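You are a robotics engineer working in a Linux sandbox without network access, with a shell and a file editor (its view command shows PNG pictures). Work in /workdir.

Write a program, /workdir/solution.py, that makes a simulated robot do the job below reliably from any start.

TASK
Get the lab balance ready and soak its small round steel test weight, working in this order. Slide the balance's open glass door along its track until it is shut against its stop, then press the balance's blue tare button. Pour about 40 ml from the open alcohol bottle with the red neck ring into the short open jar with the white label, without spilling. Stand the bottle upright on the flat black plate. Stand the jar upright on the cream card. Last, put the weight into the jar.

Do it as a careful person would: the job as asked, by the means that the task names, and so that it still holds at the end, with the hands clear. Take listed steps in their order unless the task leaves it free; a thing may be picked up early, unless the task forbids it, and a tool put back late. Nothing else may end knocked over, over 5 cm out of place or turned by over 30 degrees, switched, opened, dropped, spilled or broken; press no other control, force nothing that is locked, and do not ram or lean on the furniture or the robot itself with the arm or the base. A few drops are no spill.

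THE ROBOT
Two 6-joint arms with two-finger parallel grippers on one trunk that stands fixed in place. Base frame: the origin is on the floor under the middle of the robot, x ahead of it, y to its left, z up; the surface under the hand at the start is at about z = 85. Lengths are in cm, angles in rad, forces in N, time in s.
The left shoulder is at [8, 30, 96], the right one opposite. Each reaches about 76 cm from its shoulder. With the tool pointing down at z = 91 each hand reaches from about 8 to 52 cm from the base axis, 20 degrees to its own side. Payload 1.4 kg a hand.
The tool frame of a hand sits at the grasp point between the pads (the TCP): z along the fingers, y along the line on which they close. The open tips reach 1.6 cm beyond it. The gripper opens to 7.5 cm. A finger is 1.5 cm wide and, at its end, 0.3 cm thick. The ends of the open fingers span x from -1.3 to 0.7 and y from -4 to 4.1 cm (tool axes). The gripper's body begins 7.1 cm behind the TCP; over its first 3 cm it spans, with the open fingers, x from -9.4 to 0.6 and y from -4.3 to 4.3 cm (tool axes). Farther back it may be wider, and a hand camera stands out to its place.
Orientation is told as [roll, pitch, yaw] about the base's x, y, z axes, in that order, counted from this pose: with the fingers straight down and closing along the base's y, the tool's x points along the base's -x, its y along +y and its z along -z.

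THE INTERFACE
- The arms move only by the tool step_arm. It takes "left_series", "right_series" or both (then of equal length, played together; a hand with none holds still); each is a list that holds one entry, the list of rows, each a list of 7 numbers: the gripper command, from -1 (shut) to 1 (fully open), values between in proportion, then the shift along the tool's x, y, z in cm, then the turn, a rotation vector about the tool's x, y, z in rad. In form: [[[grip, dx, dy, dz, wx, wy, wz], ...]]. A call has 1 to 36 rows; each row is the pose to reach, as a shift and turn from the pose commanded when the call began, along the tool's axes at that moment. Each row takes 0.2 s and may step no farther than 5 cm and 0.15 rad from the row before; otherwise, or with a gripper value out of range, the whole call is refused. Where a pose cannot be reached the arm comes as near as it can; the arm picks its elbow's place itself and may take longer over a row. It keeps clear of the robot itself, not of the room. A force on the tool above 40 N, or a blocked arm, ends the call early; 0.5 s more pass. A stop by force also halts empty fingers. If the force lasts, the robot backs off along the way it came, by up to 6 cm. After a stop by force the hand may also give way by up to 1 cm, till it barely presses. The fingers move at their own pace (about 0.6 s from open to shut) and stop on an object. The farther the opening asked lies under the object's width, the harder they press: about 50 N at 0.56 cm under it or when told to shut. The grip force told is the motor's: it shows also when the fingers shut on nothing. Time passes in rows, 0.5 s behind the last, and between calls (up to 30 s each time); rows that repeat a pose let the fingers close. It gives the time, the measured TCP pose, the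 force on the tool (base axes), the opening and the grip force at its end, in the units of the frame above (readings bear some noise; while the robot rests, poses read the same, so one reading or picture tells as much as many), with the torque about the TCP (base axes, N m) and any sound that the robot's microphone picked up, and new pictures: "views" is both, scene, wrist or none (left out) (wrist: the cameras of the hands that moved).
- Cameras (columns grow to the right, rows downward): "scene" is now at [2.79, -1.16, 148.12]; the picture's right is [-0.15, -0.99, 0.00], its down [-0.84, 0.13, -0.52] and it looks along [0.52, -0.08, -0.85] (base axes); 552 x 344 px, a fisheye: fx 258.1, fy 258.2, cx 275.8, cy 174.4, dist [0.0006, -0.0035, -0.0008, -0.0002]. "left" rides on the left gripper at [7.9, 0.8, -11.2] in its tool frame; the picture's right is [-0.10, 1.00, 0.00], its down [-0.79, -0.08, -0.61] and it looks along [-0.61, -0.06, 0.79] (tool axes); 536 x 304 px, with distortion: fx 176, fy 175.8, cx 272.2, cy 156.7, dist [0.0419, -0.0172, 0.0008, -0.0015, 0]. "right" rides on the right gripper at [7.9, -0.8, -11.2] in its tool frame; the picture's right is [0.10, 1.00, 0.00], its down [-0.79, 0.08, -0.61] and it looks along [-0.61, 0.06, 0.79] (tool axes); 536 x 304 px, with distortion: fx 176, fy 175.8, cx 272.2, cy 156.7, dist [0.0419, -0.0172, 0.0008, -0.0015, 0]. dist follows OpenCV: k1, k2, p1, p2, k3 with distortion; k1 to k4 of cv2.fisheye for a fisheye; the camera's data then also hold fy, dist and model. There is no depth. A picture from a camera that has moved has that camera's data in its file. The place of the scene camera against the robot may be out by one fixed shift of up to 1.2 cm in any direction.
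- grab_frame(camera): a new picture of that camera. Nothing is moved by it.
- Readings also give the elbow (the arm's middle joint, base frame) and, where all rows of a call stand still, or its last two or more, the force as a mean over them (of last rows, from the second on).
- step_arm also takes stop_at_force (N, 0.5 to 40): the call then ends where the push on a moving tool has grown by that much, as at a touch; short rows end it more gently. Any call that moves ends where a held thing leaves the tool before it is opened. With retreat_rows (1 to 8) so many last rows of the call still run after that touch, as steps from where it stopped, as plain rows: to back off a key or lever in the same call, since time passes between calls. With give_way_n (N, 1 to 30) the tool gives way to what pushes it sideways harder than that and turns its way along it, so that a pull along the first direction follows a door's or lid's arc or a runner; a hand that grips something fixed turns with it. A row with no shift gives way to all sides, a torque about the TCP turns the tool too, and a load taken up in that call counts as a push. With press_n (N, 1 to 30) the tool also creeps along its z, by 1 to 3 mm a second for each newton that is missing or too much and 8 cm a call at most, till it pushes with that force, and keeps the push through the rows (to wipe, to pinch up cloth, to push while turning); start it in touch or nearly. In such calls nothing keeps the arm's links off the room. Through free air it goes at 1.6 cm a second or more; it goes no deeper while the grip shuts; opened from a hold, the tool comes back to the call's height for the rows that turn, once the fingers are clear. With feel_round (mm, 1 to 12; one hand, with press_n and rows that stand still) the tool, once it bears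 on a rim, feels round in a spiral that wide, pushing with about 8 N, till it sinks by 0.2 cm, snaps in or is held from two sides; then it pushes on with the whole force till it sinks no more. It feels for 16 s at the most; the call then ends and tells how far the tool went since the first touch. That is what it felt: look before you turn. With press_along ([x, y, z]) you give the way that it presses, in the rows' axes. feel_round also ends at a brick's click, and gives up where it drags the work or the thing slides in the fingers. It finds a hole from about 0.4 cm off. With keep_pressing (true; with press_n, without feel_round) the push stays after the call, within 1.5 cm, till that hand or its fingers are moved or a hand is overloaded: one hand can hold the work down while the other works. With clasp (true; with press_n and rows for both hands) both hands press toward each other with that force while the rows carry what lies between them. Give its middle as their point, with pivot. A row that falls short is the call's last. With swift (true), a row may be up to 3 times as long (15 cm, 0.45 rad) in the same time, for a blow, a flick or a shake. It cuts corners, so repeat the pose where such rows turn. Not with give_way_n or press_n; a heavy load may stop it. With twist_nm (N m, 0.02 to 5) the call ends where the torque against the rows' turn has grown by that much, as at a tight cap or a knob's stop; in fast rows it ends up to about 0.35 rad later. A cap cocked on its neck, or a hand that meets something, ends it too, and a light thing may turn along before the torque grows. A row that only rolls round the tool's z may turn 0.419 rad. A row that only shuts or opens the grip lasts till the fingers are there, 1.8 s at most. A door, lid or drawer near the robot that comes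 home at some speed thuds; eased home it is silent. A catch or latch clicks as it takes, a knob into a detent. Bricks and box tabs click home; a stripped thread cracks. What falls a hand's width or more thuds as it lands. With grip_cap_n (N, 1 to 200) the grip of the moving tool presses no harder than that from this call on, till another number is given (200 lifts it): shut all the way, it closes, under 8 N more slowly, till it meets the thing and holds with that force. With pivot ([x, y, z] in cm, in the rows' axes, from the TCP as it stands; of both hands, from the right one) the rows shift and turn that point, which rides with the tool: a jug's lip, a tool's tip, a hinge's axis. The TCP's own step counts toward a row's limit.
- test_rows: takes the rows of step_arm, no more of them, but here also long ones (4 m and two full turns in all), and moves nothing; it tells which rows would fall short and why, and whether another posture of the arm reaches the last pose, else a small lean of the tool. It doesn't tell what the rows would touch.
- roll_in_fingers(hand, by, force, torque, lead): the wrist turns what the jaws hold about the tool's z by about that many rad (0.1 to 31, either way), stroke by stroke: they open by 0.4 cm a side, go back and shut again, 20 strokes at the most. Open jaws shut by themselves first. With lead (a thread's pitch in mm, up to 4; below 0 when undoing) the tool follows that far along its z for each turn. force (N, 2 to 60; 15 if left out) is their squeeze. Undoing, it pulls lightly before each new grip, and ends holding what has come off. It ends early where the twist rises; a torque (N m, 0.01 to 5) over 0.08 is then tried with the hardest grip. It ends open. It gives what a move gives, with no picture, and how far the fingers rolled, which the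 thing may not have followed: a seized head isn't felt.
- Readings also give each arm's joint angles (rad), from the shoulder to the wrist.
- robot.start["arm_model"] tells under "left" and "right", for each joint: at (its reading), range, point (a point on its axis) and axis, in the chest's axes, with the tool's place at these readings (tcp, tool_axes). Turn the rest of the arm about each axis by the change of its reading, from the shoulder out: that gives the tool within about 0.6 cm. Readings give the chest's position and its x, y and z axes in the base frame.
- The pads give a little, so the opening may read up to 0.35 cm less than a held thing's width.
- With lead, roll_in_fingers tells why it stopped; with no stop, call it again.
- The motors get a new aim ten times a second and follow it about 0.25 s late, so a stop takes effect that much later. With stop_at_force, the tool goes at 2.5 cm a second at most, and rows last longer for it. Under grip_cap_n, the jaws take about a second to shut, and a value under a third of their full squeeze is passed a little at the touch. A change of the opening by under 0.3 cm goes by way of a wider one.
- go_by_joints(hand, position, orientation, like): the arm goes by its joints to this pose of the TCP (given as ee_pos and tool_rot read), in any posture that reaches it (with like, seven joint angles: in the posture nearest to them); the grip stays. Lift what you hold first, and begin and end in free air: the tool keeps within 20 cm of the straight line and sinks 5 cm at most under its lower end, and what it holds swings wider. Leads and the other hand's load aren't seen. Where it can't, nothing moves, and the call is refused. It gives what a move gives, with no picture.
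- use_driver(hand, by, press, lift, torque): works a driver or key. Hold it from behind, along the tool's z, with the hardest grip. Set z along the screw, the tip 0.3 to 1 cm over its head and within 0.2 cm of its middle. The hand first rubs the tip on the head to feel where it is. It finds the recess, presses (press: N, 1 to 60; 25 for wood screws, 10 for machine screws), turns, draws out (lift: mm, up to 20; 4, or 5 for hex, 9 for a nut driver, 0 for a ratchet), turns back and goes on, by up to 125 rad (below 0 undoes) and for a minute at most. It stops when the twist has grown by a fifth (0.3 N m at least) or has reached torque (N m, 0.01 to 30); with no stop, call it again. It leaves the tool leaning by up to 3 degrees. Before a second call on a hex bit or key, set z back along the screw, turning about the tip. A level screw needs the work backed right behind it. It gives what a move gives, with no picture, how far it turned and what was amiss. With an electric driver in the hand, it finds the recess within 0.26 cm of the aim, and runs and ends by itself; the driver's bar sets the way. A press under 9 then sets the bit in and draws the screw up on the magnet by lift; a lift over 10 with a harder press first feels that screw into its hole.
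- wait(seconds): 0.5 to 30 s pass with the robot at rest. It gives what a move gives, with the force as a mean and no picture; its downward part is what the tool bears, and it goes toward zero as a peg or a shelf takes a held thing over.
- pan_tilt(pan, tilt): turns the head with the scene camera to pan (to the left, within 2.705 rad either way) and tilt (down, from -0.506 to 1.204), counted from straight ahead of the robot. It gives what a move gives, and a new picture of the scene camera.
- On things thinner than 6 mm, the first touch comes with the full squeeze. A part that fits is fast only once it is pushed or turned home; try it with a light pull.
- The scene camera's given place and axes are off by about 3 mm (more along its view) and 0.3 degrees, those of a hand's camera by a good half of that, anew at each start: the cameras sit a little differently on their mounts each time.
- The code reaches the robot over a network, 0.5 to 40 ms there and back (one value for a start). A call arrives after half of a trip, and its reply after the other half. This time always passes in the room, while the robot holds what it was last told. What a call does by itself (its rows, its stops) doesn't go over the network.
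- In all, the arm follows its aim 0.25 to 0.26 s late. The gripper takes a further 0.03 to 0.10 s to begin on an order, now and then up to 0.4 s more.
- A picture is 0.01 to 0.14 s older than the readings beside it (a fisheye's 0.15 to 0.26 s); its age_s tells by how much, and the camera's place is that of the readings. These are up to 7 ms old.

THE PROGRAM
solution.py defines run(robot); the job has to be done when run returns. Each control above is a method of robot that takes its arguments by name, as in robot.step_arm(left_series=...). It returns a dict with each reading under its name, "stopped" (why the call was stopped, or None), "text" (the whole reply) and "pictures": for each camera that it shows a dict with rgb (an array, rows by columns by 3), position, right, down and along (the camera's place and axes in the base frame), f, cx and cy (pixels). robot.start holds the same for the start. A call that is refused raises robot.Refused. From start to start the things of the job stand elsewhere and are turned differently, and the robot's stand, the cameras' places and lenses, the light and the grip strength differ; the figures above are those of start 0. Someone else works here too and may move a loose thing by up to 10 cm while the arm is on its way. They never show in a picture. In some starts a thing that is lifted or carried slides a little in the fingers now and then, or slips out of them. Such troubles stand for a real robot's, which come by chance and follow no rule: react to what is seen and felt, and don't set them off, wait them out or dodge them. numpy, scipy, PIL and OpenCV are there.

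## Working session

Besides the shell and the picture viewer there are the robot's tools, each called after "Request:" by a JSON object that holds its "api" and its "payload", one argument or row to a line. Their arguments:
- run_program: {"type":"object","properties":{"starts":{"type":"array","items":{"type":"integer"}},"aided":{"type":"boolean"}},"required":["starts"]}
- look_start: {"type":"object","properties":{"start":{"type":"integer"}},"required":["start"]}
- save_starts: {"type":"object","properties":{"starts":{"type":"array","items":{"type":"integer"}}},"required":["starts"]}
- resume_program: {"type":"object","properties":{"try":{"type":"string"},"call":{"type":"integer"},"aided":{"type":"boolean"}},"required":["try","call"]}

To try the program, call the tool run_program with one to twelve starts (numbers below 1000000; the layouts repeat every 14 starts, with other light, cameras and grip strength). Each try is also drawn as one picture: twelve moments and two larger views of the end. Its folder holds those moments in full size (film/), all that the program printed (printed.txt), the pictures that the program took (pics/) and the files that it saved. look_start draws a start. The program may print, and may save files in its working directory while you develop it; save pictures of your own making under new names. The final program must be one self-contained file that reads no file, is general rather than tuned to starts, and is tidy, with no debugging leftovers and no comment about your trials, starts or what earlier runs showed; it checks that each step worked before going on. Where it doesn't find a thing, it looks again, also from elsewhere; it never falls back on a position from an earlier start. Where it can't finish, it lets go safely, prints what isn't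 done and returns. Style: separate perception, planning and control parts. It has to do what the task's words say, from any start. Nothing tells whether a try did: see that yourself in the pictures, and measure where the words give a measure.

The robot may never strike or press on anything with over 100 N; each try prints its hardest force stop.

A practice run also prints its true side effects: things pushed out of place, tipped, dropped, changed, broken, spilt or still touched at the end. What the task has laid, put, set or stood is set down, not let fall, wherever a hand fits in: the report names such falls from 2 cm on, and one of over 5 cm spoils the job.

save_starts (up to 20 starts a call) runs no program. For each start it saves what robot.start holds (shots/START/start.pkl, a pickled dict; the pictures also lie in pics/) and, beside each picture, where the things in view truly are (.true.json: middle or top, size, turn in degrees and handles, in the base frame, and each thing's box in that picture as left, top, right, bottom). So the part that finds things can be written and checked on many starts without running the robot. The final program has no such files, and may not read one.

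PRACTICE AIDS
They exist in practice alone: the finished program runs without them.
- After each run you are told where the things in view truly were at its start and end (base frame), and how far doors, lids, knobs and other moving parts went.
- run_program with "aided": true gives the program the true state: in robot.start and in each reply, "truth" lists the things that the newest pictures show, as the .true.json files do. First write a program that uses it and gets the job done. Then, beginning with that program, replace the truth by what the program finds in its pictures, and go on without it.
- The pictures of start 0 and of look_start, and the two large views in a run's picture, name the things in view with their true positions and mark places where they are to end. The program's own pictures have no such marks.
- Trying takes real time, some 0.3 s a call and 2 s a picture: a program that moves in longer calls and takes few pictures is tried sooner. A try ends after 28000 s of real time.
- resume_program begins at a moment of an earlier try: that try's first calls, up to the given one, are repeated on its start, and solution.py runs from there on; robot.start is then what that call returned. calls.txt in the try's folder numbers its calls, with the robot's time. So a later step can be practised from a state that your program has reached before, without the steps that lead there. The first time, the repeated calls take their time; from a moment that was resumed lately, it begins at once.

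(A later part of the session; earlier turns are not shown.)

```bash
cd /workdir && cat src/2b_plan.py
```

```text
OPEN = 7.5
# How each thing is taken: the opening, the leans to try with what each costs, and the approach's length.
GRIPS = {
    "bottle": (OPEN, {68: 0.0, 62: 0.3, 74: 0.5}, 7.0),
    "jar": (OPEN, {50: 0.0, 58: 0.1, 61: 0.3, 40: 0.4, 66: 1.2}, 7.0),
    "weight": (5.0, {30: 0.0, 22: 0.2, 38: 0.1, 44: 0.3, 50: 0.6, 56: 1.2}, 4.5),
}
HEAD_PINCH, BODY_PINCH = np.array([0.15, 0.0, 1.2]), np.array([0.0, 0.0, 0.9])
KNOB_BY_FINGERS = np.array([-0.3, 0.0, 0.85])

Grasp = namedtuple("Grasp", "score side foot near pose")
Placing = namedtuple("Placing", "score heading")
Resting = namedtuple("Resting", "score spot R")
Reach = namedtuple("Reach", "score side R")


def grasp_pose(name, foot, heading, lean):
    R = aim(heading, lean)
    if name == "weight":
        return Pose(foot + UP * WEIGHT_HEAD - R @ HEAD_PINCH, R)
    height = max(6.8 if name == "bottle" else 4.6, 3.9 - (R @ CAMERA_STALK[-1][:3])[2])
    return Pose(foot + UP * height + 0.2 * compass(heading), R)


def side_grasp_pose(weight, turn, lean, cant):
    """The fingers round the body of the lying weight: leaning along its axis, and canted about it."""
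    axis = weight.R[:, 2]
    R = rot(axis * cant) @ aim(bearing(axis) + turn, lean)
    return Pose(weight.p + WEIGHT_MIDDLE * axis - R @ BODY_PINCH, R)


def near_look_pose(point, R):
    return Pose(point + 2 * UP - 7 * R[:, 2], R)


def backed_off(name, pose):
    """The pose from which the fingers slide round a thing, or to which they leave it."""
    fingers = pose.R[:, 2]
    return shifted(pose, -GRIPS[name][2] * (fingers if name == "weight" else unit(level(fingers)) - 0.1 * UP))


def behind_knob(balance, R, gap, out=0.0):
    """The pose in which the side of the shut fingers touches the back of the knob."""
    return Pose(balance.knob(gap) + balance.axes @ (-1.05, out, 0) - R @ KNOB_BY_FINGERS, R)


def over_button(balance, R, height):
    """The pose that has the leading corner of the shut fingertips this high over the button's middle."""
    normal = balance.axes @ Balance.PANEL_NORMAL
    corner = np.array([np.clip(-2.5 * R[:, 0] @ normal, -0.55, 0.55), 0, 1.55])
    return Pose(balance.place(Balance.BUTTON) + height * normal - R @ corner, R)


class Pour(namedtuple("Pour", "score heading way lift")):
    """Tipping the bottle along the level direction way, its lip ending lift above the jar's mouth."""

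    def pose(self, hold, jar, tilt):
        upright, degrees = hold.upright(self.heading), np.asarray(tilt) / DEG
        lip = hold.foot + SHAPES["bottle"].height * hold.axis + LIP_RADIUS * upright.T @ self.way
        back = np.interp(degrees, (0, 30, 55, 70), (8.0, 5.0, 1.8, 0.6))
        above = (np.interp(degrees, (0, 30, 55, 70, 78), (6.2, 6.2, 2.8, 0.7, 0))
                 + np.interp(degrees, (0, 55), (0, self.lift)))
        place = jar + UP * (SHAPES["jar"].height + above[..., None]) - self.way * back[..., None]
        R = rot(np.asarray(tilt)[..., None] * np.cross(UP, self.way)) @ upright
        return Pose(place - R @ lip, R)


class Dip(namedtuple("Dip", "score R")):
    """Lowering the held weight through the jar's mouth with these tool axes."""

    def poses(self, hold, jar):
        """The pose just above the mouth, and the deepest one at which the fingers can still let go."""
        depth, mouth = mouth_fit(hold, WIDTHS["weight"] + 0.3, self.R, MOUTH_RADIUS - 0.45)
        deep = Pose(jar + UP * SHAPES["jar"].height - mouth, self.R)
        return shifted(deep, UP * (depth + 1.5)), deep


def best_of(options):
    options = [option for option in options if option is not None]
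    return max(options, key=lambda option: option.score) if options else None


def parked(kinematics):
    """Where a hand waits: beside its shoulder, out of the other's way and of the head's view."""
    heading = 60 * DEG * np.sign(kinematics.base[1])
    return Pose(level(kinematics.base) + 24 * compass(heading) + UP * (BENCH + 16), aim(heading, 28 * DEG))


def sweep(kinematics, a, b):
    """A path from a to b that swings about the shoulder."""
    base = level(kinematics.base)
    first, turn = bearing(a.p - base), wrap(bearing(b.p - base) - bearing(a.p - base))
    back, radii = rot(-UP * turn), norm(level(np.array([a.p, b.p]) - base))
    straight = through(a, Pose(base + back @ (b.p - base), back @ b.R))
    s = np.linspace(0, 1, max(len(straight.p), int(abs(turn) * max(*radii, 20) / 1.5) + 2))
    radius = np.interp(s, (0, 1), radii)
    points = np.stack([base[0] + radius * np.cos(first + s * turn), base[1] + radius * np.sin(first + s * turn),
                       a.p[2] + s * (b.p[2] - a.p[2])], -1)
    return Pose(points, rot(s[:, None] * turn * UP) @ rot(s[:, None] * rotvec(back @ b.R @ a.R.T)) @ a.R)


def by_joints(kinematics, a, b):
    """A path from a to b on which all joints turn evenly."""
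    first, last = kinematics.joints(a), kinematics.joints(b)
    angles = np.linspace(first, last, int(abs(last - first).max() / 0.1) + 2)
    return through(a, *[kinematics.forward(q)[0] for q in angles[1:-1]], b)


class Planner:
    """Chooses hands, poses and paths that are in reach and clear of what the world holds."""

    def __init__(self, world):
        self.world, self.kinematics = world, world.kinematics

    def slack(self, side, path):
        return self.kinematics[side].posture(path, self.world.offsets[side])[0].min()

    def room(self, side, path, opening, hold=None, skip=()):
        """The room at each pose of a path, in cm; a joint near its end counts as little room."""
        balls = hand_balls(opening)
        if hold is not None:
            balls, skip = np.vstack([balls, hold.balls()]), skip + (hold.name,)
        slack, links = self.kinematics[side].posture(path, self.world.offsets[side])
        points = np.concatenate([path.p[:, None] + np.einsum("nij,kj->nki", path.R, balls[:, :3]), links], 1)
        radii = np.r_[balls[:, 3], np.full(links.shape[1], LINK_RADIUS)]
        known = np.minimum(self.world.distance(points, skip), points[..., 2] - BENCH + 1.0) - radii
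        # The clutter also holds the room that is merely hidden, so it may be grazed as a last resort.
        clutter = self.world.clutter.distance(points) - radii
        return np.minimum(np.minimum(known, np.maximum(clutter, 0.7 + 0.2 * clutter)).min(1), (slack - 0.03) * 25)

    def headings(self, side, point, span, step):
        """Headings round the straight one from the shoulder, each with its offset in degrees."""
        straight = self.kinematics[side].heading_to(point)
        return [(straight + offset * DEG, abs(offset)) for offset in range(-span, span + 1, step)]

    def lookouts(self, side, point):
        """Poses in free air from which the hand's camera looks over the bench toward a point."""
        base, straight = level(self.kinematics[side].base), self.kinematics[side].heading_to(point)
        for turn, reach, lean, height in ((0, 30, 28, 17), (-8, 36, 42, 20), (12, 27, 22, 15), (-18, 27, 32, 18),
                                          (6, 23, 15, 14), (20, 33, 38, 22)):
            heading = straight + turn * DEG
            pose = Pose(base + reach * compass(heading) + UP * (BENCH + height), aim(heading, lean * DEG))
            if self.room(side, through(pose, pose), OPEN).min() > 2.5:
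                yield pose

    def escape(self, side, start, opening, hold=None):
        """The end of the short straight move, backward or upward, that gains most room."""
        def worth(end):
            room = self.room(side, through(start, end, spacing=1.5), opening, hold)
            return room.min() + 0.3 * min(room[-1], 4)

        back = bearing(-start.R[:, 2])
        return max((shifted(start, 6 * unit(compass(back + turn * DEG) + rise * UP))
                    for rise, turn in product((0.2, 0.8, 5), (0, -35, 35, -70, 70))), key=worth)

    def _detour(self, side, pose, height, reach, style):
        base = level(self.kinematics[side].base)
        out = level(pose.p - base)
        far = base + unit(out) * min(norm(out), reach) + UP * max(pose.p[2], height)
        R = aim(bearing(out), 55 * DEG) if style == "straighten" else pose.R
        corner = level(far) + UP * pose.p[2] if style == "back" else level(pose.p) + UP * far[2]
        return [pose] + ([Pose(corner, pose.R)] if style in ("back", "up") else []) + [Pose(far, R)]

    def _low_route(self, side, start, goal, opening, hold):
        """The least hazardous way to carry a thing just over the bench, round what stands there; or None."""
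        ends, base = np.array([hold.spot(start), hold.spot(goal)]), self.kinematics[side].base
        length = norm(ends[1] - ends[0])
        spots = np.vstack([ends, bench_grid(ends.mean(0), length / 2 + 12, 1.5)])
        away, turns = norm(spots[:, None] - ends), wrap(bearing((spots - base).T) - bearing(ends[0] - base))
        twist = rotvec(rot(-turns[1] * UP) @ goal.R @ start.R.T)
        R = rot(np.outer(turns, UP)) @ rot(np.outer(away[:, 0] / (away.sum(1) + 1e-9), twist)) @ start.R
        poses = hold.over(spots + CARRYING_HEIGHTS[hold.name] * UP, R)
        room = self.room(side, poses, opening, hold)
        if length < 3 or room[:2].min() < 0.3:
            return None
        prices = self.world.hazard(spots) + 2 * np.maximum(3 - room, 0)
        prices[room < np.minimum(2.5, (room[:2] + 0.2 * away).min(1)) - 0.3] = np.inf
        links = KDTree(spots).sparse_distance_matrix(KDTree(spots), 3.4, output_type="coo_matrix")
        links.data = (links.data + 0.05) * (prices[links.row] + prices[links.col])
        costs, onward = dijkstra(links, indices=1, return_predecessors=True)
        if costs[0] == np.inf:
            return None
        nodes = [0]
        while nodes[-1] != 1:
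            nodes.append(onward[nodes[-1]])
        path = through(start, *[at(poses, node) for node in nodes], goal)
        room = self.room(side, path, opening, hold)
        return path if room.min() > min(0.6, room[0] - 0.2, room[-1] - 0.2) else None

    def route(self, side, start, goal, opening, hold=None, lowest=0.0):
        """The cheapest path with room to spare, or None. A held thing stays upright, and low where it can."""
        if hold is None:
            heights, styles = BENCH + np.array([0, 12, 17, 22]), ("slant", "up", "back", "straighten")
        elif (low := self._low_route(side, start, goal, opening, hold)) is not None:
            return low
        else:
            under = (hold.balls()[:, :3] @ start.R[2]).min()
            heights, styles = BENCH - under + np.array([CARRYING_HEIGHTS[hold.name], 6, 11.2, 16]), ("up", "back")
        options = []
        for height, reach, first, last in product(heights, (99, 58, 50, 42, 34, 26), styles, styles):
            out = self._detour(side, start, max(height, lowest), reach, first)
            back = self._detour(side, goal, max(height, lowest), reach, last)[::-1]
            corners = np.array([pose.p for pose in out + back])
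            prices = self.world.hazard((corners[1:] + corners[:-1]) / 2 + under * UP) if hold else 1
            cost = (prices * norm(np.diff(corners, axis=0))).sum() + 6 * [first, last].count("straighten")
            options.append((round(cost, 2), out, back))
        best, tried = (-np.inf, None), set()
        for cost, out, back in sorted(options, key=lambda option: option[0]):
            key = tuple(np.round([pose.p for pose in out + back], 1).ravel()) + (cost,)
            if key in tried:
                continue
            tried.add(key)
            middle = sweep(self.kinematics[side], out[-1], back[0])
            if self.slack(side, middle) < 0.05 and (hold is None or hold.name == "weight"):
                middle = by_joints(self.kinematics[side], out[-1], back[0])
            parts = [through(*out), middle, through(*back)]
            path = Pose(np.concatenate([x.p for x in parts]), np.concatenate([x.R for x in parts]))
            room, gone = self.room(side, path, opening, hold), lengths_along(path)
            wanted = np.minimum(2.5, np.minimum(room[0] + 0.2 * gone, room[-1] + 0.2 * (gone[-1] - gone)) - 0.3)
            spare = (room - wanted).min()
            if spare >= 0:
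                return path
            if spare > best[0] and room.min() > min(0.6, room[0] - 0.2, room[-1] - 0.2):
                best = (spare, path)
        return best[1]

    def door(self):
        """The hand and tool axes with which to push the door shut by its knob."""
        balance, options = self.world.balance, []
        for side, offset, lean in product(SIDES, range(-35, 36, 5), (70, 78, 86, 94)):
            R = aim(bearing(-balance.axes[:, 1]) + offset * DEG, lean * DEG)
            corners = (balance.gap + 1.5, 6), (balance.gap + 1.5, 0), (-2, 0), (0, 6)
            path = through(*[behind_knob(balance, R, gap, out) for gap, out in corners], spacing=3)
            room = self.room(side, shifted(path, 1.5 * balance.axes[:, 1]), 3.0, skip=("knob",)).min()
            reach = (self.slack(side, shifted(path, -0.6 * balance.axes[:, 1])) - 0.03) * 25
            if min(room, reach) > 0.5:
                options.append(Reach(min(room, 1.5) + min(reach / 2, 3) - abs(offset) / 12 - abs(lean - 78) / 40,
                                     side, R))
        return best_of(options)

    def button(self):
        """The hand and tool axes with which to press the tare button with shut fingertips."""
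        balance, options = self.world.balance, []
        normal = balance.axes @ Balance.PANEL_NORMAL
        for side in SIDES:
            for (heading, offset), lean, roll in product(self.headings(side, balance.place(Balance.BUTTON), 45, 15),
                                                         range(20, 71, 5), (0, -40, 40, -80, 80)):
                R = aim(heading, lean * DEG, roll * DEG)
                path = through(over_button(balance, R, 4), over_button(balance, R, 0), spacing=4)
                slack = self.slack(side, shifted(path, -1.5 * normal))
                if slack > 0.12:
                    room = self.room(side, shifted(path, 2 * normal), 0.0).min()
                    around = self.room(side, path, 3.0, skip=("balance",)).min()
                    slant = np.arccos(-R[:, 2] @ normal) / DEG
                    if min(room, around) > 0.7:
                        options.append(Reach(min(room, 1.6) + min(around, 3) + min(slack * 6, 2) - slant / 20
                                             - abs(roll) / 80 - offset / 90, side, R))
        return best_of(options)

    def near_look(self, point):
        """The hand and tool axes with which to see a point on the bench from near by."""
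        options = []
        for side, lean in product(SIDES, (40, 50, 58)):
            for heading, offset in self.headings(side, point, 45, 15):
                pose = near_look_pose(point, aim(heading, lean * DEG))
                room = self.room(side, through(pose, pose), OPEN).min()
                if room > 1:
                    options.append(Reach(min(room, 2.5) - offset / 60 - lean / 60
                                         - norm(point - self.kinematics[side].base) / 20, side, pose.R))
        return best_of(options)

    def _grasp(self, side, name, poses):
        """The best of these (pose, cost) for taking a thing."""
        options = []
        for pose, cost in poses:
            path = through(backed_off(name, pose), pose, shifted(pose, 2.5 * UP), spacing=2.5)
            room = self.room(side, path, GRIPS[name][0], skip=(name,)).min()
            if room > 0.3:
                options.append(Grasp(min(room, 2.5) - cost, side, self.world.things[name].p, at(path, 0), pose))
        return best_of(options)

    def _grasps(self, side, name):
        """For each way of holding a thing, the best grasp by this hand and what that way costs."""
        thing = self.world.things[name]
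        if lies(thing):
            for turn, lean in product((0, np.pi), range(-35, 56, 5)):
                yield self._grasp(side, name, [(side_grasp_pose(thing, turn, lean * DEG, cant * DEG), abs(cant) / 40)
                                               for cant in (0, -8, 8)]), 0.0
        else:
            for lean, cost in GRIPS[name][1].items():
                yield self._grasp(side, name, [(grasp_pose(name, thing.p, heading, lean * DEG), offset / 60)
                                               for heading, offset in self.headings(side, thing.p, 48, 8)]), cost

    def take(self, name, uses):
        """The best grasp of a thing after which each of uses(planner, side, hold) still has a plan."""
        options = []
        for side in SIDES:
            for grasp, cost in self._grasps(side, name):
                if grasp is not None:
                    plans = [use(self, side, Hold.of(name, self.world.things[name], grasp.pose)) for use in uses]
                    if all(plans):
                        scores = [grasp.score] + [plan.score for plan in plans]
                        options.append(grasp._replace(score=min(scores) + np.mean(scores) - 2 * cost))
        return best_of(options)

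    def righting(self, side, hold):
        """Where and how to set the held weight down so nearly upright that it comes to rest on its foot.

        If the hold does not allow that, it is laid down with its head toward the shoulder for a better one.
        """
        spots, base, options = self.world.free_spots("weight"), self.kinematics[side].base, []
        ways = 0.4 * norm(spots - self.world.things["weight"].p) + norm(spots - base)
        tilts = np.r_[-98:-81:8, -28:29:7, 82:99:8]
        for spot in spots[np.argsort(ways)[:3]]:
            uprights = [hold.upright(heading) for heading, _ in self.headings(side, spot, 105, 15)]
            poses = hold.over(spot, np.vstack([rot(np.outer(tilts * DEG, R[:, 1])) @ R for R in uprights]))
            rooms = np.minimum(*(self.room(side, shifted(poses, lift * UP), GRIPS["weight"][0], skip=("weight",))
                                 for lift in (0, 4)))
            axes = poses.R @ hold.axis
            costs = np.where(axes[:, 2] > 0.5, 11 * (1 - axes[:, 2]),
                             4 + 2 * axes @ unit(level(spot - base)) + 3 * abs(axes[:, 2]))
            options += [Resting(min(room, 2) - cost, spot, R)
                        for room, cost, R in zip(rooms, costs, poses.R) if room > 0.8]
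        return best_of(options)

    def fetching(self, side, hold):
        """Where and how to stand the held thing so that it is within easier reach of both hands."""
        spots = self.world.free_spots(hold.name)
        farther = np.max([norm(spots - kinematics.base) for kinematics in self.kinematics.values()], 0)
        for spot in spots[np.argsort(farther)[:12]]:
            plan = self._standing(side, hold, spot)
            if plan is not None:
                return Resting(plan.score, spot, hold.upright(plan.heading))
        return None

    def placing(self, side, hold):
        """How this hand can stand the held thing on its support."""
        return self._standing(side, hold, self.world.top(SUPPORTS[hold.name]))

    def _standing(self, side, hold, foot):
        """The best heading for this hand to stand the held thing on a point and leave it."""
        options = []
        for heading, offset in self.headings(side, foot, 48, 8):
            pose = hold.standing(foot, heading)
            path = through(shifted(pose, 2 * UP), pose, backed_off(hold.name, pose), spacing=2.5)
            room = min(self.room(side, path, GRIPS[hold.name][0], skip=(hold.name,)).min(),
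                       self.room(side, at(path, slice(1)), GRIPS[hold.name][0], hold).min() + 0.5)
            if room > 0.3:
                options.append(Placing(min(room, 2.5) - offset / 60, heading))
        return best_of(options)

    def dipping(self, side, hold):
        """The best way for this hand to lower the held weight into the jar."""
        jar, options = self.world.things["jar"].p, []
        for heading, offset in self.headings(side, jar, 40, 8):
            dip = Dip(0, hold.upright(heading))
            room = self.room(side, through(*dip.poses(hold, jar), spacing=3.5), 3.0, hold, skip=("jar",)).min()
            if room > 0.3:
                options.append(dip._replace(score=min(room, 2.5) - offset / 60))
        return best_of(options)

    def beside_jar(self, side, hold, start, R):
        """The pose with these tool axes to which the held weight is best brought before it goes over the rim."""
        spots = self.world.things["jar"].p + circle(7.5, 0)
        poses = hold.over(spots + CARRYING_HEIGHTS["weight"] * UP, np.tile(R, (len(spots), 1, 1)))
        costs = 3 * self.world.hazard(spots) + norm(spots - hold.spot(start))
        for rise in (0, 5, 10):
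            costs[self.room(side, shifted(poses, rise * UP), WIDTHS["weight"], hold) < 2.25] = np.inf
        return at(poses, costs.argmin()) if costs.min() < np.inf else None

    def pour(self, side, hold):
        """The best way to tip the held bottle over the jar, with the stream clear of the fingers."""
        jar, bottle = self.world.things["jar"].p, self.world.things["bottle"].p
        tilts, options = np.array([0, 15, 30, 45, 55, 65, 72, 80, 86]) * DEG, []
        for (heading, offset), turn, forward in product(self.headings(side, jar, 75, 15), (-1, 1), (25, 35, 45)):
            for lift in (1.8, 2.3, 2.8, 3.3, 3.8):
                plan = Pour(0, heading, compass(heading + turn * (90 - forward) * DEG), lift)
                path = plan.pose(hold, jar, tilts)
                slack = self.slack(side, path)
                if slack < 0.12:
                    break
                if self.room(side, path, 6.2, hold).min() > 0.8:
                    room = self.room(side, path, 6.2, hold, skip=("jar",)).min()
                    spot = hold.spot(at(path, 0))
                    carrying = self.world.hazard(spot) / 12 + (norm(spot - bottle) - norm(jar - bottle)) / 22
                    options.append(plan._replace(score=min(room, 2.5) + min(slack * 4, 1.2) - 1.2 - (offset / 75) ** 2
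                                                 - (lift - 1.8) / 2 - max(0, 40 - forward) / 25 - carrying))
                    break
        return best_of(options)
```

```bash
cd /workdir && ls runs | tail -15 && ls runs/035_start117 && tail -70 runs/035_start117/log.txt | cut -c1-220
```

```text
034_start146
034_start147
034_start148
035_start109
035_start110
035_start112
035_start113
035_start114
035_start115
035_start116
035_start117
035_start118
035_start119
035_start120
035_start121
calls.txt
film
film.png
log.pkl
log.txt
pics
printed.txt
solution.py
204   find weight scene False [49.64 26.01 85.  ]   [0. 0.]
204   TAKE weight left 4.8 head -5.21 lean 38.0
207 soak/holding/travel/confirm L fin+93 car+92 jar+61 pla+92 bot+68 bal+76 bea+67 | d 0.08 0.1 | car[0.1 0. ] pla[ 0.3 -0.1] bot[ 0.1 -0. ] jar[ 0.2 -0.1]
208 soak/holding/travel/confirm S car+88 jar+61 bot+69 pla+88 bal+88 bea+69 but+93 kno+65 | car[0.1 0. ] pla[ 0.2 -0.1] bot[0.1 0. ] jar[ 0.3 -0.1]
208   find weight scene False [49.6  26.02 85.  ]   [0. 0.]
210 soak/holding/travel/confirm L fin+93 wei+82 car+91 jar+61 bal+81 bot+62 pla+87 bea?60 | d 0.21 0.1 | car[0.1 0. ] pla[ 0.3 -0.1] bot[0.1 0. ] jar[ 0.3 -0.1] wei[0.2 0. ]
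213 soak/holding/_grip:2130/align/confirm L fin+92 wei+89 car+91 jar+60 bal+76 bot+83 pla+87 but+79 | d 0.08 0.0 | car[0.1 0. ] pla[ 0.3 -0.1] bot[0.1 0. ] jar[ 0.3 -0.1] wei[0.2 0. ]
213   align True [ 0.08 -0.02  0.25] [-0.18 -0.03 -0.09]
217 soak/holding/_grip:2133/align/confirm L fin+93 wei+85 car+92 jar+63 bal+72 bot+76 pla+91 but+78 | d 0.01 0.0 | car[0.1 0. ] pla[ 0.3 -0.1] bot[0.1 0. ] jar[ 0.3 -0.1] wei[ 0.2 -0. ]
221 soak/holding/_grip:2133/align/confirm L fin+92 wei+82 car+86 jar+63 bal+70 bot+80 pla+89 but+83 | d 0.15 0.1 | car[0.1 0. ] pla[ 0.3 -0.1] bot[0.1 0. ] jar[ 0.3 -0.1] wei[0.2 0. ]
221   align True [-0.19 -0.03 -0.03] [-0.02  0.43  0.05]
225 soak/holding/_grip:2133/align/confirm L fin+92 wei+71 car+91 jar+54 bal?92 bot?72 pla+84 | d 0.06 0.0 | car[0.1 0. ] pla[ 0.3 -0.1] jar[ 0.3 -0.1] wei[ 0.2 -0. ]
225   align True [-0.12  0.12 -0.03] [0.2  0.38 0.23]
228 soak/holding/_grip:2138 L wei+69 car+87 jar+61 bal?91 bot?75 pla+95 but?77 | d 0.07 0.0 | tilt 1.0 z 1.64 true 0 err [-0.76  0.27  0.64] | car[0.1 0. ] pla[ 0.3 -0.1] jar[ 0.3 -0.1]
230 soak/_dip:2383/travel/confirm L wei+74 car+95 jar+49 bal?73 bot+67 pla+94 bea?80 but+90 | d 0.05 0.1 | tilt 2.9 z 1.05 true 1 err [ 0.1  -0.07 -0.05] | car[0.1 0.1] pla[ 0.3 -0.1] bot[ 0.1 -0. ] jar[ 0.3 -0.1]
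232 soak/_dip:2383/confirm L wei+67 car+99 jar+56 bal+81 bot+65 pla+91 bea?86 | d 0.10 0.0 | tilt 2.7 z 0.81 true 1 err [ 0.17 -0.08 -0.09] | car[0.1 0. ] pla[ 0.3 -0.1] bot[ 0.1 -0. ] jar[ 0.3 -0.1]
237 soak/_dip:2388/align/confirm L wei+75 car+99 jar+51 bot+56 pla+74 bal+85 bea+53 but+96 kno+80 | d 0.26 0.2 | tilt 3.7 z 10.63 true 1 err [ 0.07 -0.03 -0.07] | car[0.1 0. ] pla[ 0.3 -0.1] bot[0.1 0. ] jar[ 0.3 -0.1]
240 soak/_dip:2388/align/confirm L wei+84 car+99 jar+42 bot+60 pla+74 bal+83 bea+52 but+96 kno+76 | d 0.07 0.0 | tilt 3.5 z 10.29 true 1 err [ 0.17  0.04 -0.01] | car[0.1 0. ] pla[ 0.3 -0.1] bot[0.1 0. ] jar[ 0.3 -0.1]
240   align True [ 0.11  0.04 -0.11] [-0.08  0.08 -0.36]
242 soak/_dip:2388/align/confirm L wei+85 car+99 jar+53 bot+55 pla+78 bal+85 bea?46 but+96 kno+72 | d 0.14 0.1 | tilt 3.6 z 9.09 true 3 err [ 0.1  -0.08 -0.02] | car[ 0.1 -0. ] pla[ 0.3 -0.1] bot[0.1 0. ] jar[ 0.3 -0.1]
244 soak/_dip:2388/align/confirm L wei+90 car+99 jar+51 bot+55 pla+79 bal+84 bea?46 but+93 kno+71 | d 0.02 0.0 | tilt 3.9 z 9.18 true 4 err [ 0.09 -0.09 -0.02] | car[ 0.1 -0. ] pla[ 0.3 -0.1] bot[0.1 0. ] jar[ 0.2 -0.1]
244   align True [-0.02 -0.08 -0.07] [-0.19  0.2   0.03]
246 soak/_dip:2388/align/confirm L car+99 jar+52 bot+54 pla+82 bal+87 bea?50 but+95 kno+71 | d 0.04 0.0 | tilt 4.0 z 7.45 true 3 err [ 0.14 -0.11  0.04] | car[ 0.1 -0. ] pla[ 0.3 -0.1] bot[0.1 0. ] jar[ 0.2 -0.1]
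246   align True [ 0.03 -0.02  0.04] [ 0.08 -0.17  0.18]
249 soak/_dip:2388/align/confirm L jar+55 car+99 bot+59 pla+85 bal+84 but+94 kno+74 | d 0.01 0.0 | tilt 3.8 z 5.73 true 4 err [ 0.18 -0.11  0.02] | car[ 0.1 -0. ] pla[ 0.3 -0.1] bot[0.1 0. ] jar[ 0.2 -0.1]
249   align True [-0.01 -0.02 -0.06] [ 0.14 -0.   -0.1 ]
255 review/confirm S jar!24 car+86 bot+69 pla+88 bal+93 bea+67 but+93 kno+65 | car[ 0.5 -0.3] pla[ 0.3 -0.1] bot[0.1 0. ]
255   find jar scene False [55.1   1.94 85.03]   [0.25 1.  ]
256   find jar scene False [55.1   1.94 85.03]   [0.25 1.  ]
256   find jar scene False [55.1   1.94 85.03]   [0.25 1.  ]
257   find jar scene False [55.1   1.94 85.03]   [0.25 1.  ]
257   find jar scene False [55.1   1.94 85.03]   [0.25 1.  ]
258   find jar scene False [55.1   1.94 85.03]   [0.25 1.  ]
258   find jar scene False [55.1   1.94 85.03]   [0.25 1.  ]
259   find jar scene False [55.1   1.94 85.03]   [0.25 1.  ]
259   find jar scene False [55.1   1.94 85.03]   [0.25 1.  ]
262 review/confirm/search L car+87 bot+61 pla+85 bal+85 bea+70 but+88 | d 0.19 0.1 | car[ 0.5 -0.3] pla[ 0.3 -0.1] bot[0.1 0. ]
262   find jar left True [55.1   1.94 85.03] [ 55.11 -17.86  85.  ] 0.0 [0.51 0.66]
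263 review/stand:2341/confirm S car+83 jar!17 bot+61 pla+81 bal+90 bea+67 but+94 kno+76 | car[ 0.4 -0.3] pla[ 0.3 -0.1] bot[0.1 0. ]
263   find jar scene False [ 55.09 -17.85  85.  ]   [0.17 0.57]
265   find jar scene False [ 55.09 -17.85  85.  ]   [0.17 0.57]
265   find jar scene False [ 55.09 -17.85  85.  ]   [0.17 0.57]
266   find jar scene False [ 55.09 -17.85  85.  ]   [0.17 0.57]
266   find jar scene False [ 55.09 -17.85  85.  ]   [0.17 0.57]
267   find jar scene False [ 55.09 -17.85  85.  ]   [0.17 0.57]
267   find jar scene False [ 55.09 -17.85  85.  ]   [0.17 0.57]
268   find jar scene False [ 55.09 -17.85  85.  ]   [0.17 0.57]
268   find jar scene False [ 55.09 -17.85  85.  ]   [0.17 0.57]
271 review/stand:2342/confirm/search R fin+97 jar!14 pla+87 bot+65 car+74 bal?85 bea+85 | d 0.14 0.1 | car[ 0.4 -0.3] pla[ 0.3 -0.1] bot[ 0.1 -0. ]
271   find jar right False [ 55.09 -17.84  85.  ]   [0.14 0.61]
271   find jar right True [ 55.09 -17.84  85.  ] [54.05  2.93 85.  ] 0.0 [0.67 0.69]
272 review/stand:2344/holding/confirm S jar+62 car+91 bot+69 pla+88 bal+93 bea+65 but+92 kno+76 | car[ 0.4 -0.3] pla[ 0.3 -0.1] bot[ 0.1 -0. ] jar[0.5 0. ]
272   TAKE jar left 5.0 head -29.52 lean 50.0
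276 review/stand:2344/holding/travel/confirm L fin+93 jar+64 car+91 bal+79 bot+69 pla+91 but+84 | d 0.08 0.0 | car[ 0.4 -0.2] pla[ 0.3 -0.1] bot[ 0.1 -0. ] jar[ 0.4 -0. ]
278 review/stand:2344/holding/travel/confirm L fin+81 jar+52 car+91 bal+87 bot+67 pla+86 | d 0.12 0.0 | car[ 0.3 -0.2] pla[ 0.3 -0.1] bot[ 0.1 -0. ] jar[ 0.3 -0.1]
280 review/stand:2344/holding/_grip:2130/align/confirm L fin+95 jar+63 car+92 bot+67 pla+88 bal+90 bea?62 | d 0.09 0.0 | car[ 0.3 -0.2] pla[ 0.3 -0.1] bot[ 0.1 -0. ] jar[ 0.3 -0.1]
280   align True [0.24 0.11 0.15] [-0.11 -0.18  0.27]
284 review/stand:2344/holding/_grip:2133/align/confirm L fin+92 jar+50 car+95 bot+71 pla+90 bal+92 | d 0.08 0.0 | car[ 0.3 -0.2] pla[ 0.3 -0.1] bot[ 0.1 -0. ] jar[ 0.3 -0.1]
288 review/stand:2344/holding/_grip:2133/align/confirm L fin+92 jar+53 car+93 bot+77 pla+92 bal+91 bea?53 | d 0.05 0.0 | car[ 0.3 -0.2] pla[ 0.3 -0.1] bot[ 0.1 -0. ] jar[ 0.3 -0.1]
290 review/stand:2344/holding/_grip:2133/align/confirm L fin+97 jar+45 car+94 bot+69 pla+87 bal+90 | d 0.09 0.0 | car[ 0.3 -0.2] pla[ 0.3 -0.1] bot[ 0.1 -0. ] jar[ 0.3 -0.1]
290   align True [-0.01 -0.03  0.05] [-0.22  0.16 -0.22]
293 review/stand:2344/holding/_grip:2133/align/confirm L fin+89 jar+50 car+97 bot+77 pla+86 bal+90 | d 0.09 0.0 | car[ 0.3 -0.1] pla[ 0.3 -0.1] bot[ 0.1 -0. ] jar[ 0.3 -0.1]
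293   align True [-0.   -0.06  0.17] [0.11 0.16 0.07]
296 review/stand:2344/holding/_grip:2138 L jar+52 car+98 bot+68 pla+86 bal+86 | d 0.18 0.1 | tilt 1.4 z 1.35 true 2 err [ 0.28 -0.05 -0.05] | car[ 0.3 -0.1] pla[ 0.3 -0.1] bot[ 0.1 -0. ]
298 review/stand:2354/align/confirm L jar+58 car+99 bot+71 pla+89 bal+74 | d 0.10 0.1 | tilt 0.2 z 2.38 true 0 err [ 0.26 -0.07 -0.12] | car[ 0.2 -0.1] pla[ 0.3 -0.1] bot[ 0.1 -0. ]
298   align True [-0.08  0.04  0.15] [-0.23 -0.02 -0.21]
300 review/stand:2355/set_down:2160/align L jar+48 car+98 bot+71 pla+88 bal+86 | d 0.10 0.0 | tilt 0.1 z 0.70 true 0 err [ 0.28 -0.1  -0.1 ] | car[ 0.2 -0.1] pla[ 0.3 -0.1] bot[ 0.1 -0. ]
300   align True [-0.05  0.03 -0.03] [ 0.01  0.05 -0.11]
302 review/stand:2355/set_down:2163 L jar+54 car+98 bot+71 pla+88 bal+88 | d 0.10 0.0 | tilt 0.2 z -0.07 true 0 err [ 0.33 -0.12 -0.17] | car[ 0.2 -0.1] pla[ 0.3 -0.1] bot[ 0.1 -0. ]
306 review/stand:2356/confirm L fin+96 car+95 jar+64 bot+68 pla+91 bal+88 bea?68 | d 0.09 0.1 | car[ 0.2 -0.1] pla[ 0.3 -0.1] bot[ 0.1 -0. ] jar[ 0.3 -0.1]
```

```bash
cd /workdir && cat dev/rp.py dev/logwrap.py && cat src/1c_edges.py
```

```text
# offline replay of the perception events of a logged run
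from V import *
NAMES={'bottle': 'alcohol bottle', 'jar': 'nozzle tip jar', 'beaker': 'lab beaker', 'weight': 'test weight', 'plate': 'black shim plate', 'card': 'lot card'}
def rpose(r,side): return Pose(np.array(r[side+'_ee_pos'],float),Rotation.from_euler('xyz',r[side+'_tool_rot']).as_matrix()@FINGERS_DOWN)
def fresh(L):
    s=L[0][1]; chest=np.array(s['chest position'])
    return Scene({k:Kinematics(s['arm_model'][k],chest) for k in SIDES},{k:rpose(s,k) for k in SIDES})
def mklook(L,i):
    k,p=list(L[i][1]['pictures'].items())[0]; l=Look(k,p); l.index=i; return l
def replay(L,upto=10**9,scene=None,first=0):
    """yields (call, method, args, result, scene)"""
    scene=scene or fresh(L); looks={}
    for i,side,name,args,kw in L[0][1]['events']:
        if i>upto: break
        if i<first: continue
        a=[]
        for kind,x in args:
            if kind=='look':
                if x not in looks: looks={k:v for k,v in looks.items() if k>x-8}; looks[x]=mklook(L,x)
                x=looks[x]
            a.append((x[0][2] if name=='release' else Pose(*x)) if kind=='pose' else x)
        yield i,name,a,getattr(scene.arms[side] if name=='note' else scene,name)(*a,**kw),scene
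def at_look(L,i):
    """the scene as logged after look i"""
    sc=fresh(L); e=L[i][1]['est']; b=e['belief']; sc.belief.restore((dict(b[0]),b[1].copy(),b[2].copy()))
    sc.rests={n:Pose(*p) for n,p in e['rests'].items()}; r=L[i][1]['_readings'] or L[i][1]
    if e['held']: sc.held=Held(e['held'][0],e['held'][1],Pose(*e['held'][2]))
    for k,a in sc.arms.items(): a.reading=rpose(r,k); a.opening=r[k+'_opening']
    return sc


# ---- dev logging
import pickle as _pickle, traceback as _tb, time as _time, sys as _sys
LOG, TXT, _Q, _JOB = [], [], {}, []
np.set_printoptions(precision=2, suppress=True, linewidth=250)
_NAMES = {'bottle': 'alcohol bottle', 'jar': 'nozzle tip jar', 'beaker': 'lab beaker', 'weight': 'test weight', 'plate': 'black shim plate', 'card': 'lot card'}
def _tag():
    f, names = _sys._getframe(1), []
    while f:
        if isinstance(f.f_locals.get('self'), Worker) and not f.f_code.co_name.startswith('<') and f.f_code.co_name not in ('picture', 'look', '_w', '_p', 'persist'):
            names.append(f.f_code.co_name + ':%d' % f.f_lineno * (len(names) < 9 and f.f_code.co_name in ('_push_door', '_press_button', '_grip', 'set_down', '_pour_out', '_dip', 'stand')))
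        f = f.f_back
    return '/'.join(names[::-1])
def say(*a):
    TXT.append('%3d ' % (len(LOG) - 1) + ' '.join(str(np.round(x, 2)) if isinstance(x, (np.ndarray, float)) else str(x) for x in a))
def _pack(reply):
    r = dict(reply)
    r['pictures'] = {k: dict(p, rgb=None, png=cv2.imencode('.png', p['rgb'])[1]) for k, p in (reply.get('pictures') or {}).items()}
    return r
_call = Link.call
def _logged(self, tool, **arguments):
    reply = _call(self, tool, **arguments)
    LOG.append((_tag(), _pack(reply), {'tool': tool, 'args': arguments}))
    extra = [l for l in reply.get('text', '').split('\n') if l and not l.startswith(('left', 'right', 'time', 'chest', 'head pan', 'truth', 'taken', 'stops so far'))]
    if extra or reply.get('stopped'):
        say('!!', LOG[-1][0], reply.get('stopped'), [e[:200] for e in extra]); 'click' in TXT[-1] or print(TXT[-1][:200])
    return reply
Link.call = _logged
_match = Scene._match
def _m(self, look, name, loose=0):
    r = _match(self, look, name, loose); _Q[name] = (r[0].quality, r[0].shown); return r
Scene._match = _m
EVENTS, _DEPTH = [], [0]
_init = Look.__init__
def _i(self, source, picture):
    _init(self, source, picture); self.index = len(LOG) - 1
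Look.__init__ = _i
def _record(cls, name):
    old = getattr(cls, name)
    def _w(self, *a, **k):
        if not _DEPTH[0]:
            EVENTS.append((len(LOG) - 1, getattr(self, 'side', None), name, [('look', x.index) if isinstance(x, Look) else ('pose', tuple(x)) if isinstance(x, Pose) else ('', x) for x in a], k))
        _DEPTH[0] += 1
        try: return old(self, *a, **k)
        finally: _DEPTH[0] -= 1
    setattr(cls, name, _w)
_record(TrueArm, 'note')
for _n in ('survey', 'observe', 'calibrate', 'find', 'find_moved', 'take', 'release', 'expect_gap', 'forget'): _record(Scene, _n)
_observe = Scene.observe
def _o(self, look):
    _Q.clear(); i = look.index; reply = LOG[i][1]
    before = {k: a.tool().pose for k, a in self.arms.items()}
    _observe(self, look)
    reply['est'] = dict(camera=tuple(self.camera(look).pose), things={n: tuple(self.thing(n).pose) for n in list(self.rests) + ['knob', 'button']},
                        tools={k: tuple(a.tool().pose) for k, a in self.arms.items()}, seen=dict(look.seen), belief=self.belief.copy(), held=self.held and (self.held.side, self.held.name, tuple(self.held.pose)),
                        rests={n: tuple(p) for n, p in self.rests.items()}, opening={k: a.opening for k, a in self.arms.items()})
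    s = ' '.join('%s%s%02d' % (n[:3], {True: '+', False: '!', None: '?'}[look.seen.get(n, True)], q * 100) for n, (q, sh) in _Q.items() if sh > 0.15)
    if look.source in SIDES:
        a, b = self.arms[look.source].tool().pose, before[look.source]
        s += ' | d %.2f %.1f' % (norm(a.p - b.p), norm(rotvec(a.R @ b.R.T)) / DEG)
    T = {t['name']: t for t in reply.get('truth', [])}
    if self.held:
        pose = self.thing(self.held.name).pose; t = T.get(_NAMES[self.held.name])
        s += ' | tilt %.1f z %.2f' % (np.arccos(min(pose.R[2, 2], 1)) / DEG, pose.p[2] - BENCH)
        if t: s += ' true %s err %s' % (t['tilt'], carried(pose, UP * SHAPES[self.held.name].height / 2) - t['centre'])
    if T:
        s += ' | ' + ' '.join('%s%s' % (n[:3], (self.thing(n).pose.p[:2] - T[_NAMES[n]]['centre'][:2]).round(1)) for n in self.resting() if look.seen.get(n) and _NAMES.get(n) in T and n != 'beaker')
    if 'door' in LOG[i][0]: s += ' gap %.2f %s' % (self.belief['gap'][0], T.get('lab balance side door', {}).get('now', ''))
    if 'tare' in LOG[i][0]: s += ' button %s' % T.get('lab balance tare button', {}).get('now', '')
    say(LOG[i][0], look.source[0].upper(), s)
Scene.observe = _o
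_find = Scene.find
def _f(self, look, name, *a, **k):
    old = self.thing(name).pose.p if name in self.rests else None
    r = _find(self, look, name, *a, **k)
    if name != 'beaker' or r: say('  find', name, look.source, r, old, self.thing(name).pose.p if r else '', self.rests[name].p[2] if r else '', np.array(_Q.get(name, 0)))
    if r and old is not None and norm(old - self.thing(name).pose.p) > 1.5: print(TXT[-1])
    return r
Scene.find = _f
def _wrap(cls, name, show):
    old = getattr(cls, name)
    def _w(self, *a, **k):
        r = old(self, *a, **k); show(self, r, *a); return r
    setattr(cls, name, _w)
_wrap(Worker, 'align', lambda s, r, arm, goal, *a: say('  align', r, arm.pose.p - goal().p, rotvec(arm.pose.R @ goal().R.T) / DEG))
_wrap(Worker, 'recover', lambda *a: print('recovered'))
_wrap(Planner, 'take', lambda s, g, name, *a: g and say('  TAKE', name, g.side, g.score, 'head', bearing(g.pose.R[:, 2]) / DEG, 'lean', np.arccos(-g.pose.R[2, 2]) / DEG))
_wrap(Worker, 'inspect_weight', lambda s, r: (say('  INSPECT', lies(s.scene.thing('weight').pose), s.scene.belief['weight'] / (1, 1, DEG), [(t['centre'], t['yaw'], t['tilt']) for t in LOG[-1][1].get('truth', []) if t['name'] == 'test weight']), print(TXT[-1])))
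_wrap(Planner, 'door', lambda s, g: g and say('  DOOR', g.side, g.score, (bearing(g.R[:, 2]) - s.world.balance.yaw) / DEG + 90, np.arccos(-g.R[2, 2]) / DEG))
_wrap(Planner, 'button', lambda s, g: g and say('  BUTTON', g.side, g.score, bearing(g.R[:, 2]) / DEG, np.arccos(-g.R[2, 2]) / DEG, np.arcsin(g.R[2, 1]) / DEG))
_wrap(Job, '_pour_out', lambda s, r, arm, g, h: (say('  POUR', r, g.score, g.heading / DEG, bearing(g.way) / DEG, g.lift, 'tilt', s._tilt() / DEG), print(TXT[-1])))
_wrap(Job, '_push_door', lambda s, r, *a: (say('  door', r), r or print(TXT[-1])))
_wrap(Job, '_press_button', lambda s, r, *a: (say('  press', r), r or print(TXT[-1])))
_persist = Worker.persist
def _p(self, step):
    try: return _persist(self, step)
    except Failed: raise
    except Exception: print(_tb.format_exc()[-1000:]); raise
Worker.persist = _p
_run = run
def run(robot):
    LOG.clear(); TXT.clear(); EVENTS.clear(); LOG.append(('start', _pack(robot.start), None)); t = _time.process_time()
    try:
        _run(robot)
    except Exception:
        print(_tb.format_exc()[-1200:])
    finally:
        print('calls', len(LOG) - 1, 'pics', sum(len(r['pictures']) for _, r, _ in LOG), 'cpu %.0f' % (_time.process_time() - t))
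        LOG[0][1]['events'] = EVENTS; _pickle.dump(LOG, open('log.pkl', 'wb')); open('log.txt', 'w').write('\n'.join(TXT) + '\n')


def sample(image, pixels):
    """The image's values at these places, interpolated."""
    flat = np.float32(pixels).reshape(-1, 2)
    padded = np.resize(flat, (-(-len(flat) // 1024), 1024, 2))
    values = cv2.remap(image, padded, None, cv2.INTER_LINEAR, borderMode=cv2.BORDER_REPLICATE)
    return values.reshape((-1,) + image.shape[2:])[:len(flat)].reshape(pixels.shape[:-1] + image.shape[2:])


class Edges:
    """The edges in a picture."""

    DIRECTIONS = 12
    FAINT = 0.02

    def __init__(self, view):
        self.view = view
        smooth = cv2.GaussianBlur(np.float32(view.rgb), (0, 0), 0.7)
        self.tones = np.sqrt(smooth / smooth.mean())
        self.slopes = [cv2.Scharr(self.tones, cv2.CV_32F, *order) / 32 for order in ((1, 0), (0, 1))]
        self.maps = {}

    def _strength(self, across, along):
        """From 0 to 1: how clear an edge is, from the slopes of the tones across and along it."""
        clear = np.maximum(across - 1.2 * along, 0)
        return clear / (clear + self.FAINT)

    def _map(self, direction):
        """For each pixel, how near it is to an edge that faces this way, less the chance of that."""
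        if direction not in self.maps:
            angle = direction * np.pi / self.DIRECTIONS
            c, s = float(np.cos(angle)), float(np.sin(angle))
            across, along = (norm(a * self.slopes[0] + b * self.slopes[1]) for a, b in ((c, s), (-s, c)))
            beside = [cv2.warpAffine(across, np.array([[1, 0, k * c], [0, 1, k * s]]), across.shape[::-1])
                      for k in (-1, 1)]
            crests = self._strength(across, along) * (across >= np.maximum(*beside))
            near = cv2.GaussianBlur(cv2.dilate(crests, np.ones((2, 2), np.uint8)), (0, 0), 0.8)
            self.maps[direction] = near - 0.7 * cv2.blur(near, (11, 11))
        return self.maps[direction]

    def nearness(self, pixels, normals):
        """How well each of several placings (the first axis of pixels) of an outline lies on edges."""
        directions = np.round(np.arctan2(normals[:, 1], normals[:, 0]) / np.pi * self.DIRECTIONS) % self.DIRECTIONS
        return sum(sample(self._map(k), pixels[:, directions == k] + 0.5).sum(1)
                   for k in np.unique(directions)) / len(normals)

    def beside(self, pixels, normals, reach):
        """For each pixel, how far along its normal the likeliest edge lies, and how clear it is."""
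        steps = np.arange(-reach - 0.5, reach + 0.6, 0.5)
        tangents = normals[:, ::-1] * (1, -1)
        line = pixels[:, None] + steps[:, None] * normals[:, None]
        strip = line[:, :, None] + np.array([-1, 0, 1])[:, None] * tangents[:, None, None]
        slopes = np.stack([sample(slope, strip).mean(2) for slope in self.slopes], -1)
        across, along = (norm(np.einsum("nscd,nd->nsc", slopes, axis)) for axis in (normals, tangents))
        before, here, after = across[:, :-2], across[:, 1:-1], across[:, 2:]
        strength = self._strength(across, along)[:, 1:-1] * ((here >= before) & (here > after))
        offsets = steps[1:-1] + 0.25 * (after - before) / np.maximum(2 * here - before - after, 1e-6)
        best = (strength * np.exp(-(steps[1:-1] / reach) ** 2)).argmax(1)[:, None]
        strength, offsets = (np.take_along_axis(x, best, 1)[:, 0] for x in (strength, offsets))
        return np.where(strength > 0, offsets, 0), strength

    def segments(self):
        """The ends of the straight pieces of edge."""
        grey = np.uint8(np.clip(self.tones.mean(2) ** 2 * 100, 0, 255))
        found = cv2.createLineSegmentDetector(cv2.LSD_REFINE_STD, 1.0, 0.6, 1.0).detect(grey)[0]
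        ends = np.zeros((0, 2, 2)) if found is None else found.reshape(-1, 2, 2)
        return ends[(norm(ends[:, 0] - ends[:, 1]) > 12) & self.view.shows(ends.mean(1), 4)]


Match = namedtuple("Match", "pose quality shown information pull")


class OutlineFit:
    """Fits a body's outline to a picture's edges. A move is a turn about the body's middle and a shift."""

    def __init__(self, edges, camera, body, pose, hidden):
        self.edges, self.camera, self.body, self.pose, self.hidden = edges, camera, body, pose, hidden
        self.view, self.middle = edges.view, carried(pose, body.middle)
        self.scale = self.view.focal[0] / norm(self.middle - camera.p)

    def _pixels(self, points):
        return self.view.pixels(within(self.camera, points))

    def _moved(self, move):
        turn = rot(move[:3])
        return Pose(self.middle + move[3:] + turn @ (self.pose.p - self.middle), turn @ self.pose.R)

    def _outline(self, pose, spacing):
        """The visible points of the outline, their pixels and normals, and the share that is visible."""
        count = int(np.clip(self.scale * self.body.size * (5 + 4 * len(self.body.rings)) / spacing, 40, 600 / spacing))
        points, tangents = self.body.outline(within(pose, self.camera.p), count)
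        points, tangents = carried(pose, points), tangents @ pose.R.T
        pixels = self._pixels(points)
        shown = self.view.shows(pixels, 4) & ~self.hidden(points)
        along = unit(self._pixels(points + 0.01 * tangents) - pixels + 1e-9)
        return points[shown], pixels[shown], along[shown, ::-1] * (1, -1), shown.mean()

    def _search(self, covariance):
        """The likeliest of the shifts that the covariance allows."""
        points, _, normals, _ = self._outline(self.pose, 5)
        if len(points) < 10:
            return np.zeros(6)
        frame = swing(UP, unit(self.middle - self.camera.p))
        spread = frame.T @ covariance[3:, 3:] @ frame
        steps = np.array([1, 1, min(norm(self.middle - self.camera.p) / self.body.size, 5)]) * 1.5 / self.scale
        counts = np.minimum(3 * np.sqrt(np.diag(spread)) / steps, 60).astype(int)
        shifts = np.stack(np.meshgrid(*[np.arange(-n, n + 1) * s for n, s in zip(counts, steps)]), -1).reshape(-1, 3)
        odds = (shifts @ np.linalg.inv(spread + np.diag(steps ** 2) / 9) * shifts).sum(1)
        shifts, odds = shifts[odds < 10] @ frame.T, odds[odds < 10]
        scores = np.concatenate([self.edges.nearness(self._pixels(points + part[:, None]), normals)
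                                 for part in np.array_split(shifts, len(shifts) // 3000 + 1)])
        return np.r_[0, 0, 0, shifts[(scores - 0.006 * odds).argmax()]]

    def match(self, covariance):
        """Where the body shows, near its expected pose, and what that tells about the move."""
        move, prior = self._search(covariance), np.linalg.inv(covariance)
        for reach in (3, 3, 2.5, 2, 2, 1.5):
            points, pixels, normals, shown = self._outline(self._moved(move), 2.5)
            if len(points) < 10:
                return Match(self.pose, 0.0, 0.0, None, None)
            offsets, strength = self.edges.beside(pixels, normals, reach)
            gains = np.stack([((self._pixels(points + 0.01 * axis) - pixels) * normals).sum(1) / 0.01
                              for axis in np.eye(3)], -1)
            gains = np.c_[np.cross(points - self.middle - move[3:], gains), gains]
            noise = 0.6 + 0.5 * self.body.error * self.scale
            weights = strength / (1 + (offsets / reach * 2.5) ** 2) ** 2 / noise ** 2 * min(1, 40 / len(points))
            information = gains.T @ (gains * weights[:, None])
            pull = gains.T @ (weights * offsets) + information @ move
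            move = np.linalg.solve(prior + information, pull)
        quality = np.mean(np.minimum(strength * 3, 1) * np.exp(-(offsets / 1.2) ** 2))
        return Match(self._moved(move), quality, shown, information, pull)


def fit_directions(ends, directions, covariance, view, camera):
    """What straight pieces of edge tell about the camera's turn, given directions that lines have.

    The unknowns are the camera's turn and, for each level direction, its turn about the vertical.
    """
    rays, lengths = view.sights(ends) @ camera.R.T, norm(ends[:, 0] - ends[:, 1])
    planes, middles = unit(np.cross(rays[:, 0], rays[:, 1])), unit(rays.sum(1))
    owners = np.r_[-1, np.repeat(np.arange(len(directions)), 2)]
    lines = np.array([UP] + [compass(heading + k * np.pi / 2) for heading in directions for k in (0, 1)])
    slant = np.sqrt(np.maximum(1 - (lines @ middles.T) ** 2, 0.05))
    misses = lines @ planes.T / slant
    gains = np.cross(planes[None], lines[:, None]) / slant[..., None]
    gains = np.concatenate([gains, -gains[..., 2:] * (owners[:, None, None] == np.arange(len(directions)))], -1)
    noise = np.hypot(0.25 * DEG, 0.35 / lengths)
    sizes, axes = np.linalg.eigh(covariance)
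    grid = lattice(*[np.linspace(-3.5, 3.5, 17)] * 3)
    moves = grid[norm(grid) < 3.6] * np.sqrt(sizes[-3:]) @ axes[:, -3:].T
    wide, prior, index = np.sqrt(sizes[-1]) * 0.22, np.linalg.inv(covariance), np.arange(len(ends))

    def support(moves, extra):
        nearest = np.abs(misses + np.einsum("dsk,mk->mds", gains, moves)).min(1)
        return (np.exp(-0.5 * nearest ** 2 / (noise ** 2 + extra ** 2)) @ np.minimum(lengths, 80)
                * np.exp(-0.015 * (moves @ prior * moves).sum(1)))

    results = []
    for move in moves[np.argsort(-support(moves, wide))[:24]]:
        for extra in wide * np.array([1.2, 0.8, 0.4, 0.2, 0, 0]):
            line = np.abs(misses + gains @ move).argmin(0)
            gain, miss, spread = gains[line, index], misses[line, index], noise ** 2 + extra ** 2
            weights = 0.5 / spread / (1 + (miss + gain @ move) ** 2 / spread / 2) ** 3
            information, pull = gain.T @ (gain * weights[:, None]), -gain.T @ (weights * miss)
            move = np.linalg.solve(prior + information, pull)
        results.append((support(move[None], 0)[0], information, pull))
    return max(results, key=lambda result: result[0])[1:]
```

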